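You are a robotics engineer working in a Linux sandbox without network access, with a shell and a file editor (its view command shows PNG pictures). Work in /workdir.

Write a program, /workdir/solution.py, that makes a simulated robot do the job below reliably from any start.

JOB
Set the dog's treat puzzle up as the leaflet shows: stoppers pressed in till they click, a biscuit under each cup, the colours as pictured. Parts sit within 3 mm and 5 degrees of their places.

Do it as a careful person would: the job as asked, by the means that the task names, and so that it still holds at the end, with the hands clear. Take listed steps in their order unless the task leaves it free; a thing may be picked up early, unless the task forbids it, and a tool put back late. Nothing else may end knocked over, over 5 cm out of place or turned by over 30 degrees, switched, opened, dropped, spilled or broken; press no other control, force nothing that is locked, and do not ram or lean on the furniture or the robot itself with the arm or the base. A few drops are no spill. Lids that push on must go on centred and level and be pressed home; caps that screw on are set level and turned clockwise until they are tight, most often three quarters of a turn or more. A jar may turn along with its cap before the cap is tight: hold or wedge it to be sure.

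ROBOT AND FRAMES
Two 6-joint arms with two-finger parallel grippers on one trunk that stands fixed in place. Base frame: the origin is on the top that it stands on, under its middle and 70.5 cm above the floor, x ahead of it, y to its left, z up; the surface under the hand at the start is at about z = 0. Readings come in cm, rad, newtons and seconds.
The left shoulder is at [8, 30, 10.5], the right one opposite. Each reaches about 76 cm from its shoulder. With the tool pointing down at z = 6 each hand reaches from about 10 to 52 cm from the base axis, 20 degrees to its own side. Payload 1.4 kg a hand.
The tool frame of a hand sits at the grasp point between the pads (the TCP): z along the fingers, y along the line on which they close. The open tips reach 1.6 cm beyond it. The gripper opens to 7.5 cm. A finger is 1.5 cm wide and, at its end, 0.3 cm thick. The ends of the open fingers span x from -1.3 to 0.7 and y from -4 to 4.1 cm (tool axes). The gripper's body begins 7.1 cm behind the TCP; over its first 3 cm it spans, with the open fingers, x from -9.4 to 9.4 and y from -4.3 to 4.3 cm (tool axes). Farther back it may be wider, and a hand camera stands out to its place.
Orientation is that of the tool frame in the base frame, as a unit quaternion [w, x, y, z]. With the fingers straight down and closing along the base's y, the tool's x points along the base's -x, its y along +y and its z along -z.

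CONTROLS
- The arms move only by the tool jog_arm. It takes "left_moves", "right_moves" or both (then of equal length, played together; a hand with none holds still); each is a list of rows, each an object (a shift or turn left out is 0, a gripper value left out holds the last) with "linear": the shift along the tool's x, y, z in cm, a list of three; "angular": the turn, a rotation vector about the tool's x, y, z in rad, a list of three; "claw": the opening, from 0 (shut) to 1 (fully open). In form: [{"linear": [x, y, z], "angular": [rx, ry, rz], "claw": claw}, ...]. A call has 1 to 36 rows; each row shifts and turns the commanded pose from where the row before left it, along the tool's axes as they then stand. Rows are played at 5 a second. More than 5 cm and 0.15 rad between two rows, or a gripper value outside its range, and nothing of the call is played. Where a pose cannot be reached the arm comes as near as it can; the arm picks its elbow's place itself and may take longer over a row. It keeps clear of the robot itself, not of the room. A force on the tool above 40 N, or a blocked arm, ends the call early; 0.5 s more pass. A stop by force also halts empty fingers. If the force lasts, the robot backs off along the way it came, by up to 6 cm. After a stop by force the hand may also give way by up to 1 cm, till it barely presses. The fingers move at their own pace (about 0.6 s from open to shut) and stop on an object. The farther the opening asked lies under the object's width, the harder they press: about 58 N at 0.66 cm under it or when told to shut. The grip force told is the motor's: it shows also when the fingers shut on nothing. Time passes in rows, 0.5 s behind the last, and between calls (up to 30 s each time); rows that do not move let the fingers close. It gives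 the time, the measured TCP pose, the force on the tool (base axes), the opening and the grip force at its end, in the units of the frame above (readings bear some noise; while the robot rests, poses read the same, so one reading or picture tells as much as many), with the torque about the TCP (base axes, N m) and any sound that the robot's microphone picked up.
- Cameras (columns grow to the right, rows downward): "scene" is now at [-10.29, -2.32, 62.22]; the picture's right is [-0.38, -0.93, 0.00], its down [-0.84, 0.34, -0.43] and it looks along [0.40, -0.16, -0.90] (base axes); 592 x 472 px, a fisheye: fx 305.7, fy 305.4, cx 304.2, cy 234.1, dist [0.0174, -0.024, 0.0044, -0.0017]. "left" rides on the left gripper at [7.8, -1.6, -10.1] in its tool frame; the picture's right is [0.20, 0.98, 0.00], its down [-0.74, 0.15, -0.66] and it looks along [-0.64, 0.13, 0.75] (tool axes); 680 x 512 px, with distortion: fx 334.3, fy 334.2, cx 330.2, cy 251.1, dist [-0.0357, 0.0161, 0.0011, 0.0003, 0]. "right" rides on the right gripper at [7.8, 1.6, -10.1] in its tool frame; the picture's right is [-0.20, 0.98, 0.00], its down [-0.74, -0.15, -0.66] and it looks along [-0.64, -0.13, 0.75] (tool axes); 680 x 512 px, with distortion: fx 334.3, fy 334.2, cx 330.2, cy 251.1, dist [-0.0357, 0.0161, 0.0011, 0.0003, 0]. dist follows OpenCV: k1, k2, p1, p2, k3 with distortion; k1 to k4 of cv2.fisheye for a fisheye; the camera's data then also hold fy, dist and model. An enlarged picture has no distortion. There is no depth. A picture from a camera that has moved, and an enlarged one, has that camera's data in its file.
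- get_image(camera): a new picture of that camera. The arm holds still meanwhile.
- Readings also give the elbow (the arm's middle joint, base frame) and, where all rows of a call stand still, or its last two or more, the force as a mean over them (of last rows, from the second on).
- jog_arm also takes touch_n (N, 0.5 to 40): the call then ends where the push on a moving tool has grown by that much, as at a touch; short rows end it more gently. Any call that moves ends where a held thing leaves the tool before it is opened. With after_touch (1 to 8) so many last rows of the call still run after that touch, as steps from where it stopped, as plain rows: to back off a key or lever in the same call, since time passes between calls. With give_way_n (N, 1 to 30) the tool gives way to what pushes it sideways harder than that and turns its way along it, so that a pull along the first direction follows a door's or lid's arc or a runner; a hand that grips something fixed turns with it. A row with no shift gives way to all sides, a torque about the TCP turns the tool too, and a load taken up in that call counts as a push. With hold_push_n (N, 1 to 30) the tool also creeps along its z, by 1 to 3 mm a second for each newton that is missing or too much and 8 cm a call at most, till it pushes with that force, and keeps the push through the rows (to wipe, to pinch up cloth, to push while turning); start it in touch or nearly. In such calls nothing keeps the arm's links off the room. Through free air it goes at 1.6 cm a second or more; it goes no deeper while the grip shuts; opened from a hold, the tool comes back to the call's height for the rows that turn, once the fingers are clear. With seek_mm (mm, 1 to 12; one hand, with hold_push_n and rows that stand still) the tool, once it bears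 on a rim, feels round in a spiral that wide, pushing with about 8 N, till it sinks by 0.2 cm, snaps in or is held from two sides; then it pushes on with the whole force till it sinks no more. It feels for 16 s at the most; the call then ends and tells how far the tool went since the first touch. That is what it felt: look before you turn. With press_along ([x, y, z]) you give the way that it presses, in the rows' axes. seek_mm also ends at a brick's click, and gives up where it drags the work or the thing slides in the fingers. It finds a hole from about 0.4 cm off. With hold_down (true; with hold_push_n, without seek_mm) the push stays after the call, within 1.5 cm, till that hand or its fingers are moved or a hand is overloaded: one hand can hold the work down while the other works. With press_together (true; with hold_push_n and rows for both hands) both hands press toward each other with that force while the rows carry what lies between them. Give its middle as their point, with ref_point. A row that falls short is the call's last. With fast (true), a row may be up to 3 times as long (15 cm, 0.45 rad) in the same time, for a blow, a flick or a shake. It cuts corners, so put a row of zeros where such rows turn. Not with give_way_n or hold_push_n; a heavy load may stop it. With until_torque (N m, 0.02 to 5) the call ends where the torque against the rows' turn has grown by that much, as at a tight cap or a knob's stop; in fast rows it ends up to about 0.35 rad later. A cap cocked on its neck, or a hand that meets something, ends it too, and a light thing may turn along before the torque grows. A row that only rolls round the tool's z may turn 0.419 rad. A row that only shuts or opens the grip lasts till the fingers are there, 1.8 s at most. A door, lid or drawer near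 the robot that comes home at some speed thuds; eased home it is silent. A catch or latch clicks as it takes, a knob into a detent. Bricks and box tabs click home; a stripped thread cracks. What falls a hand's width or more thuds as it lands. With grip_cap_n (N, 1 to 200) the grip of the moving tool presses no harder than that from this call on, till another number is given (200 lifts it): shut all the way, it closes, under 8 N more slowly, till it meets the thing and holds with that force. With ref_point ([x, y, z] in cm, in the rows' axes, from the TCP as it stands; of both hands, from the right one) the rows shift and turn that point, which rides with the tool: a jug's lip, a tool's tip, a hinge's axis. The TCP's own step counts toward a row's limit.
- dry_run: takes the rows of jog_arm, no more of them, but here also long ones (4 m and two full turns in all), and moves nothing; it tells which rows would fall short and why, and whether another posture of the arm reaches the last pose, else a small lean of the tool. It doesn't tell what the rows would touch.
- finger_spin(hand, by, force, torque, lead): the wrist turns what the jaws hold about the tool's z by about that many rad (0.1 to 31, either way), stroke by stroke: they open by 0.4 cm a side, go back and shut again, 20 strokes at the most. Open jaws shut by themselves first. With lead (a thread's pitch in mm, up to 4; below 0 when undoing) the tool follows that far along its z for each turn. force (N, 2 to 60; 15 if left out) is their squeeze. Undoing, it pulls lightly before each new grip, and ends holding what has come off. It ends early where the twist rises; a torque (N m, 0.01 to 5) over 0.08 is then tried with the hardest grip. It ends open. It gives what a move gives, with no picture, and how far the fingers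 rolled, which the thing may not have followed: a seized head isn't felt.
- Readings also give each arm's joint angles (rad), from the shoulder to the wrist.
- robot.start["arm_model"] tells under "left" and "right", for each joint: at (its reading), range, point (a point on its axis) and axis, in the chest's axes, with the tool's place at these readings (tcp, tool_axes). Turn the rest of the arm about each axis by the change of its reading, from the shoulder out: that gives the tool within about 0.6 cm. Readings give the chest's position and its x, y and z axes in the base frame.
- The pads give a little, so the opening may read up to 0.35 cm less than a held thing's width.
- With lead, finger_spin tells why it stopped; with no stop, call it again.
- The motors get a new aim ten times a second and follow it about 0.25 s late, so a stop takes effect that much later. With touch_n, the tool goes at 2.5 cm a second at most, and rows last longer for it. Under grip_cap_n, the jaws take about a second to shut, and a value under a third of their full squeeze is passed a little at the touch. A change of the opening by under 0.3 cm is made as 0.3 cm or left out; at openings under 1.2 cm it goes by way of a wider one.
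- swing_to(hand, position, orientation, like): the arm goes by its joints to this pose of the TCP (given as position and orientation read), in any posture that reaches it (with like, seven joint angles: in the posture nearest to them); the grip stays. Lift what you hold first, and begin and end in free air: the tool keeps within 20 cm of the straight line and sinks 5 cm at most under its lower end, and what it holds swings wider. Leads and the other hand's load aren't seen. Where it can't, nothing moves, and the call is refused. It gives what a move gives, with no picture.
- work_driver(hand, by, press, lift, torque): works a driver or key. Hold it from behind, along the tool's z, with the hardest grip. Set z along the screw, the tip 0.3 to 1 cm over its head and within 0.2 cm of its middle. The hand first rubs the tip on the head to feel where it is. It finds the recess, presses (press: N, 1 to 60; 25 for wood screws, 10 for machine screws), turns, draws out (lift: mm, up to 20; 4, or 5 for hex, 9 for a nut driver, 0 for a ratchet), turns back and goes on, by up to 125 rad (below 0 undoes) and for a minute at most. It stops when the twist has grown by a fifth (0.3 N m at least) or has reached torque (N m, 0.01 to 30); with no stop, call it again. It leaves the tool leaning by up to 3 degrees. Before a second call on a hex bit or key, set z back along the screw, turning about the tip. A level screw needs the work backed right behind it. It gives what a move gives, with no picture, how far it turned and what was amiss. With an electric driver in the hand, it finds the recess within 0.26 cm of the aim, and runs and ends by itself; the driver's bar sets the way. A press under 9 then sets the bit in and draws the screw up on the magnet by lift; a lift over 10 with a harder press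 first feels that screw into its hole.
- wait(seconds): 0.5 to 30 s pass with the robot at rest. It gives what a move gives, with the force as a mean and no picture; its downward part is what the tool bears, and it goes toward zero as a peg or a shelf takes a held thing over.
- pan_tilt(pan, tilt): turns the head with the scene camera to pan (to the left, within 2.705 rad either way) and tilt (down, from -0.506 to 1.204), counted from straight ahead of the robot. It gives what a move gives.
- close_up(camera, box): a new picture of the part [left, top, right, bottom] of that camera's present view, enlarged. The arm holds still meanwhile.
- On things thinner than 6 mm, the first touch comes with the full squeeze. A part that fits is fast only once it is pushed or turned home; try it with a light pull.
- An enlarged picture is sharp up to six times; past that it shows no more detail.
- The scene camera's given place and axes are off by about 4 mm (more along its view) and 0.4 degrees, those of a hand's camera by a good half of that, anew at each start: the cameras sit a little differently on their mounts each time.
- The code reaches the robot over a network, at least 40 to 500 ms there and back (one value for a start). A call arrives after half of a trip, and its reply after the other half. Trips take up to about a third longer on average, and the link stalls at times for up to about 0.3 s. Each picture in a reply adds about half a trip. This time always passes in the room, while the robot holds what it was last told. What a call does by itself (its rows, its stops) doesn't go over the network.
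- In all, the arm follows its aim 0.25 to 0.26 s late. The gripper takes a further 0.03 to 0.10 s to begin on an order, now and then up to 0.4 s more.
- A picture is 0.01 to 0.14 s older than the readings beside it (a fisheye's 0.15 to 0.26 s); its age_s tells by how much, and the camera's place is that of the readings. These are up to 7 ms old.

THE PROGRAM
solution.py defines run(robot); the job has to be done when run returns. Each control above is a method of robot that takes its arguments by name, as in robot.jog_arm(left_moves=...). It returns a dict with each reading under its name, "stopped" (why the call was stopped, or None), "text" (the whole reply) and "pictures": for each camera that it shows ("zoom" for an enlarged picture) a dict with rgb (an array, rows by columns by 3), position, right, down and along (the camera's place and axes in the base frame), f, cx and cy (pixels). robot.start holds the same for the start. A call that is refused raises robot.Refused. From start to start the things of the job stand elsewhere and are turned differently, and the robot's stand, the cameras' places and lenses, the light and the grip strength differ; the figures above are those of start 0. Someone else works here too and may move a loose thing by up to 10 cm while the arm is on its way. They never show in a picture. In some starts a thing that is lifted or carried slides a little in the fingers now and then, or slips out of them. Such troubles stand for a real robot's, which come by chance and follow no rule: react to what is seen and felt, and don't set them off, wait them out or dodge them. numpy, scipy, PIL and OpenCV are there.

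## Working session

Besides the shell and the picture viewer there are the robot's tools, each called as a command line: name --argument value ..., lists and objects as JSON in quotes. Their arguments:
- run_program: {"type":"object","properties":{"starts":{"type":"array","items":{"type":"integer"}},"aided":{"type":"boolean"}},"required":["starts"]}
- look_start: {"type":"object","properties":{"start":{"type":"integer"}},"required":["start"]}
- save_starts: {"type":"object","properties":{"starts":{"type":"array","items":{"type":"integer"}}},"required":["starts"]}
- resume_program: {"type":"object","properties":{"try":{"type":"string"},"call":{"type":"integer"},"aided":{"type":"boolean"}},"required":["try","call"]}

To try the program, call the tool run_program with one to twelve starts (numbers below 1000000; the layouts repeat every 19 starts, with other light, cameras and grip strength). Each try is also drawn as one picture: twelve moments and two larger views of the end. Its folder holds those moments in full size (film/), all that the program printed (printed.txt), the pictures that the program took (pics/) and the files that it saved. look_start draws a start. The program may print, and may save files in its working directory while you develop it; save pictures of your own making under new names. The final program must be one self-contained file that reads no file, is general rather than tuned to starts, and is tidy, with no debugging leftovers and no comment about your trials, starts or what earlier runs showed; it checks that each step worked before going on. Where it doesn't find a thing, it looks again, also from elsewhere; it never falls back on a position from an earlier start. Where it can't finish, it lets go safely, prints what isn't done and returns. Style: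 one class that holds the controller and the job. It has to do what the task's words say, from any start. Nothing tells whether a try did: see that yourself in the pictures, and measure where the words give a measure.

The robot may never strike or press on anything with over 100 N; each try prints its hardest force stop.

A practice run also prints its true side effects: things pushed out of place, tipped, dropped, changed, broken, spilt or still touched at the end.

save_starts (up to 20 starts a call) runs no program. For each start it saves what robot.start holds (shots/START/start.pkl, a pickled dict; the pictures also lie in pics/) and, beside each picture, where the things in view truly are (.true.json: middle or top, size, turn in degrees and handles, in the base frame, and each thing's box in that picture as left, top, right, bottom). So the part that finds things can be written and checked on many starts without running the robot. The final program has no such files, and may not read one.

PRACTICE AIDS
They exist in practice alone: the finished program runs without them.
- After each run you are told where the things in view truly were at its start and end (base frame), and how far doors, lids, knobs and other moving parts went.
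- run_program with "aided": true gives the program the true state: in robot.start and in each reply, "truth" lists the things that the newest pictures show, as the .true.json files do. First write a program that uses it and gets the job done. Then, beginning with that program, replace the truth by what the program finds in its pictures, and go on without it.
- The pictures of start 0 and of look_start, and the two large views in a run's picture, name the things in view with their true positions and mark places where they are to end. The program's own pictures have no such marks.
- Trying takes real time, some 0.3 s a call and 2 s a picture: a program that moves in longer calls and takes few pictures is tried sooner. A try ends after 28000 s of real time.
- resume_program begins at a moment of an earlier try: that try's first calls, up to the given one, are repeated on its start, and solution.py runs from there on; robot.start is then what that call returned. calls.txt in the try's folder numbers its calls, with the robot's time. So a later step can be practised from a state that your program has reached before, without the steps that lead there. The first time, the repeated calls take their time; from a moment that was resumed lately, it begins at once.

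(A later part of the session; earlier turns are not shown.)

```bash
cd /workdir; for d in runs/048_start{7,15,10,4}; do echo == $d; grep -E "DROP|KNOWN|PRINT|DETOUR|SET DOWN at" $d/log.txt | sed 's/ *\]/]/g; s/\[ */[/g; s/  */ /g; s/trays.*//' | cut -c1-150 | grep -v "missing {}" | head -40; done; tail -30 runs/048_start4/log.txt | grep -A1 File | cut -c1-150
```

```text
== runs/048_start7
[0] DROPS {4: [(0.548912444061109, 0, -2.076633731066948)], 6: [(0.052887075885894766, 0, -3.5791781397268196)], 9: [(0.30760621861070464, 0, 8.335927
[141] DROP bottle [36.22 -32.24 25.5] low 21.0 tilt 11
[142] PRINT Setback: the bottle has slipped out of the fingers
[158] KNOWN bottle [42.58 -35.58 3.13] axis [0.25 -0.96 0.13]
[158] PLAN DETOUR bottle [43.17 -37.9 3.43] right yaw 104 lean 18 5.5s
[177] SET DOWN at [14.6 -46.84 6.98] rest tilt 0
[180] PRINT Setback: no bottle is to be seen where one was expected
[195] KNOWN bottle [17.49 -41.67 2.09] axis [0.13 0.99 0.]
[195] PLAN DETOUR bottle [17.8 -39.28 2.1] right yaw -97 lean 45 4.8s
[214] SET DOWN at [14.21 -49.96 6.8] rest tilt 0
[273] PRINT Setback: the stopper has moved
[287] KNOWN stopper [31.06 12.55 1.19] axis [0.01 -0.01 1.]
[299] DROP stopper [31.08 11.95 19.73] low 18.6 tilt 5
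[300] PRINT Setback: the stopper has slipped out of the fingers
[316] KNOWN stopper [31.08 12.95 1.17] axis [0.01 -0.01 1.]
[378] PRINT Setback: the fingers missed the biscuit
[395] PRINT Setback: no biscuit is to be seen where one was expected
[409] KNOWN biscuit [25.06 -12.19 3.41] axis [-0.24 0.29 0.93]
[412] PRINT Setback: no biscuit is to be seen where one was expected
[426] KNOWN biscuit [25.06 -12.21 3.37] axis [-0.31 0.05 0.95]
[429] PRINT Setback: no biscuit is to be seen where one was expected
[443] KNOWN biscuit [25.17 -12.14 3.64] axis [-0.56 -0.08 0.82]
[443] PLAN DETOUR biscuit [25.68 -12.08 2.9] right yaw 8 lean 15 2.5s
[446] PRINT tation.from_matrix
[446] PRINT calls 446 real 3637 s, cpu 1103 s
== runs/048_start15
[0] DROPS {4: [(0.6445749653053536, 0, 10.283146123688562)], 5: [(0.31011634033525576, 0, 12.912922409515243)], 7: [(0.7459363424347301, 0, 4.23216733
[142] DROP bottle [36.94 -26.47 25.67] low 21.0 tilt 17
[143] PRINT Setback: the bottle has slipped out of the fingers
[159] KNOWN bottle [50.78 -25.62 1.78] axis [0.24 0.97 0.04]
[159] PLAN DETOUR bottle [51.37 -23.29 1.87] right yaw 76 lean 12 23.4s
[178] SET DOWN at [27.98 -45.62 2.1] rest tilt 90
[178] PLAN DETOUR bottle [27.98 -45.62 2.1] right yaw 40 lean 25 5.3s
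[185] PRINT Setback: the fingers missed the bottle
[201] KNOWN bottle [25.34 -46.65 2.46] axis [0.81 0.59 -0.02]
[201] PLAN DETOUR bottle [27.29 -45.23 2.41] right yaw 36 lean 26 6.4s
[221] SET DOWN at [26.58 -50.22 6.93] rest tilt 0
[257] DROP stopper [32.95 10.16 17.63] low 16.2 tilt 18
[258] PRINT Setback: the stopper has slipped out of the fingers
[275] KNOWN stopper [33.06 10.43 1.74] axis [0.01 0.27 0.96]
[362] DROP biscuit [25.73 -9.88 11.1] low 10.1 tilt 4
[363] PRINT Setback: the biscuit has slipped out of the fingers
[380] KNOWN biscuit [27.06 -12.1 3.47] axis [-0.23 0.33 0.92]
[401] PRINT Setback: the fingers missed the biscuit
[418] KNOWN biscuit [25.26 -19.23 3.77] axis [-0.39 0.45 0.8]
[418] PLAN DETOUR biscuit [25.61 -19.64 3.05] right yaw -50 lean 12 2.6s
[423] PLAN DETOUR biscuit [26.09 -19.22 3.2] right yaw -60 lean 31 2.7s
[425] PRINT Setback: no biscuit is to be seen where one was expected
[442] KNOWN biscuit [25.55 -19.04 3.73] axis [-0.38 0.49 0.78]
[442] PLAN DETOUR biscuit [25.89 -19.49 3.02] right yaw -52 lean 4 2.1s
[447] PLAN DETOUR biscuit [25.74 -18.47 3.1] right yaw 122 lean 4 2.3s
[450] PRINT Setback: no biscuit is to be seen where one was expected
[467] KNOWN biscuit [25.6 -19.05 3.54] axis [-0.29 0.37 0.88]
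[467] PLAN DETOUR biscuit [25.85 -19.38 2.75] right yaw 127 lean 8 1.8s
[483] PRINT Setback: the fingers missed the biscuit
[500] KNOWN biscuit [25.12 -19.18 3.76] axis [-0.1 -0.48 0.87]
[500] PLAN DETOUR biscuit [25.21 -18.74 2.98] right yaw 78 lean 9 2.0s
[505] PRINT 
[505] PRINT calls 505 real 3891 s, cpu 1283 s
== runs/048_start10
[0] DROPS {0: [(0.11242584862023675, 0, 11.831847948418265)], 6: [(0.7515120980456157, 0, 3.381399586155755)], 8: [(0.19670452595697607, 0, 8.04063523
[46] DROP upright [37.63 -32.25 18.17] low 10.9 tilt 10
[47] PRINT Setback: the upright has slipped out of the fingers
[63] KNOWN upright [30.08 -36.29 0.99] axis [-0.32 -0.95 0.01]
[63] PRINT Setback: neither arm can take the upright
[80] KNOWN upright [29.5 -36.2 0.97] axis [-0.31 -0.95 0.01]
[80] PRINT Setback: neither arm can take the upright
[97] KNOWN upright [30.06 -36.28 1.01] axis [-0.32 -0.95 0.01]
[97] PRINT Setback: neither arm can take the upright
[114] KNOWN upright [30.06 -36.27 1.02] axis [-0.32 -0.95 0.01]
[114] PRINT Setback: neither arm can take the upright
[131] KNOWN upright [30.12 -36.31 0.93] axis [-0.32 -0.95 0.01]
[131] PRINT Setback: neither arm can take the upright
[147] KNOWN upright [30.06 -36.27 1.01] axis [-0.32 -0.95 0.01]
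[147] PRINT Setback: neither arm can take the upright
[164] KNOWN upright [30.16 -36.33 0.86] axis [-0.32 -0.95 0.01]
[164] PLAN DETOUR upright [32.45 -29.61 0.77] right yaw -109 lean 1 4.3s
[185] SET DOWN at [9.23 -10.26 0.86] rest tilt 90
[185] PLAN DETOUR upright [9.23 -10.26 0.86] right yaw 47 lean 25 1.8s
[187] PLAN DETOUR upright [8.04 -4.78 1.29] left yaw -131 lean 40 1.1s
[207] SET DOWN at [14. 4. 0.] rest tilt 0
[211] PRINT Given up: too many setbacks. Not in place: upright, upright, upright, bottle, bottle, stopper, stopper, biscuit, biscuit, biscuit, blue cu
[211] PRINT calls 211 real 2848 s, cpu 1023 s
== runs/048_start4
[0] DROPS {3: [(0.3884039421218878, 0, -2.342960338359823)], 5: [(0.08250193193060085, 0, -1.2444089399495106)], 7: [(0.4371161459875897, 0, 8.1938840
[111] DROP bottle [30.6 -22.31 27.79] low 23.2 tilt 17
[112] PRINT Setback: the bottle has slipped out of the fingers
[134] KNOWN bottle [30.2 -19.58 5.11] axis [0.01 0.43 0.91]
[136] PLAN DETOUR bottle [30.32 -18.57 7.37] right yaw -92 lean 15 11.6s
[156] SET DOWN at [14.17 -49.87 6.8] rest tilt 0
[218] DROP stopper [30.75 18.15 15.63] low 14.4 tilt 11
[219] PRINT Setback: the stopper has slipped out of the fingers
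[236] KNOWN stopper [31.12 18.68 1.36] axis [0. -0.01 1.]
[301] DROP biscuit [24.51 9.05 11.16] low 10.1 tilt 7
[302] PRINT Setback: the biscuit has slipped out of the fingers
[319] KNOWN biscuit [24.98 9.11 1.01] axis [0.03 -0.04 1.]
[321] PRINT tial.transform._rotation.Rotation.from_matrix
[321] PRINT calls 321 real 3222 s, cpu 1016 s
  File "solution.py", line 723, in fit_from
    return fit_resting(view, kind, settled(kind, start, view.T[:3, 3], others), others, 0.3, 4, 1)
  File "solution.py", line 715, in fit_resting
    return fit(view, kind, T, (1, 1, 0.25, tipping, tipping, 8), reach, others, pivot=upright_axes, tries=tries)
  File "solution.py", line 1801, in fit
    r = _fit(view, part, guess, spread, reach, others, starts, pivot, tries)
  File "solution.py", line 470, in fit
    results.append(refine(start @ pivot @ shift(*offset) @ back, [reach * (0.6 if tries == 1 else 0.35)]))
--
  File "solution.py", line 460, in refine
    jacobian.T @ (gaps * weights) - prior * departure(T))
--
  File "solution.py", line 445, in departure
    return np.r_[offset[:3, 3], rotvec(offset)]
--
  File "solution.py", line 60, in rotvec
    return Rotation.from_matrix(T[:3, :3]).as_rotvec()
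--
  File "scipy/spatial/transform/_rotation.pyx", line 1143, in scipy.spatial.transform._rotation.Rotation.from_matrix
ValueError: Non-positive determinant (left-handed or null coordinate frame) in rotation matrix 0: [[0.11 0.03 0.39]
```

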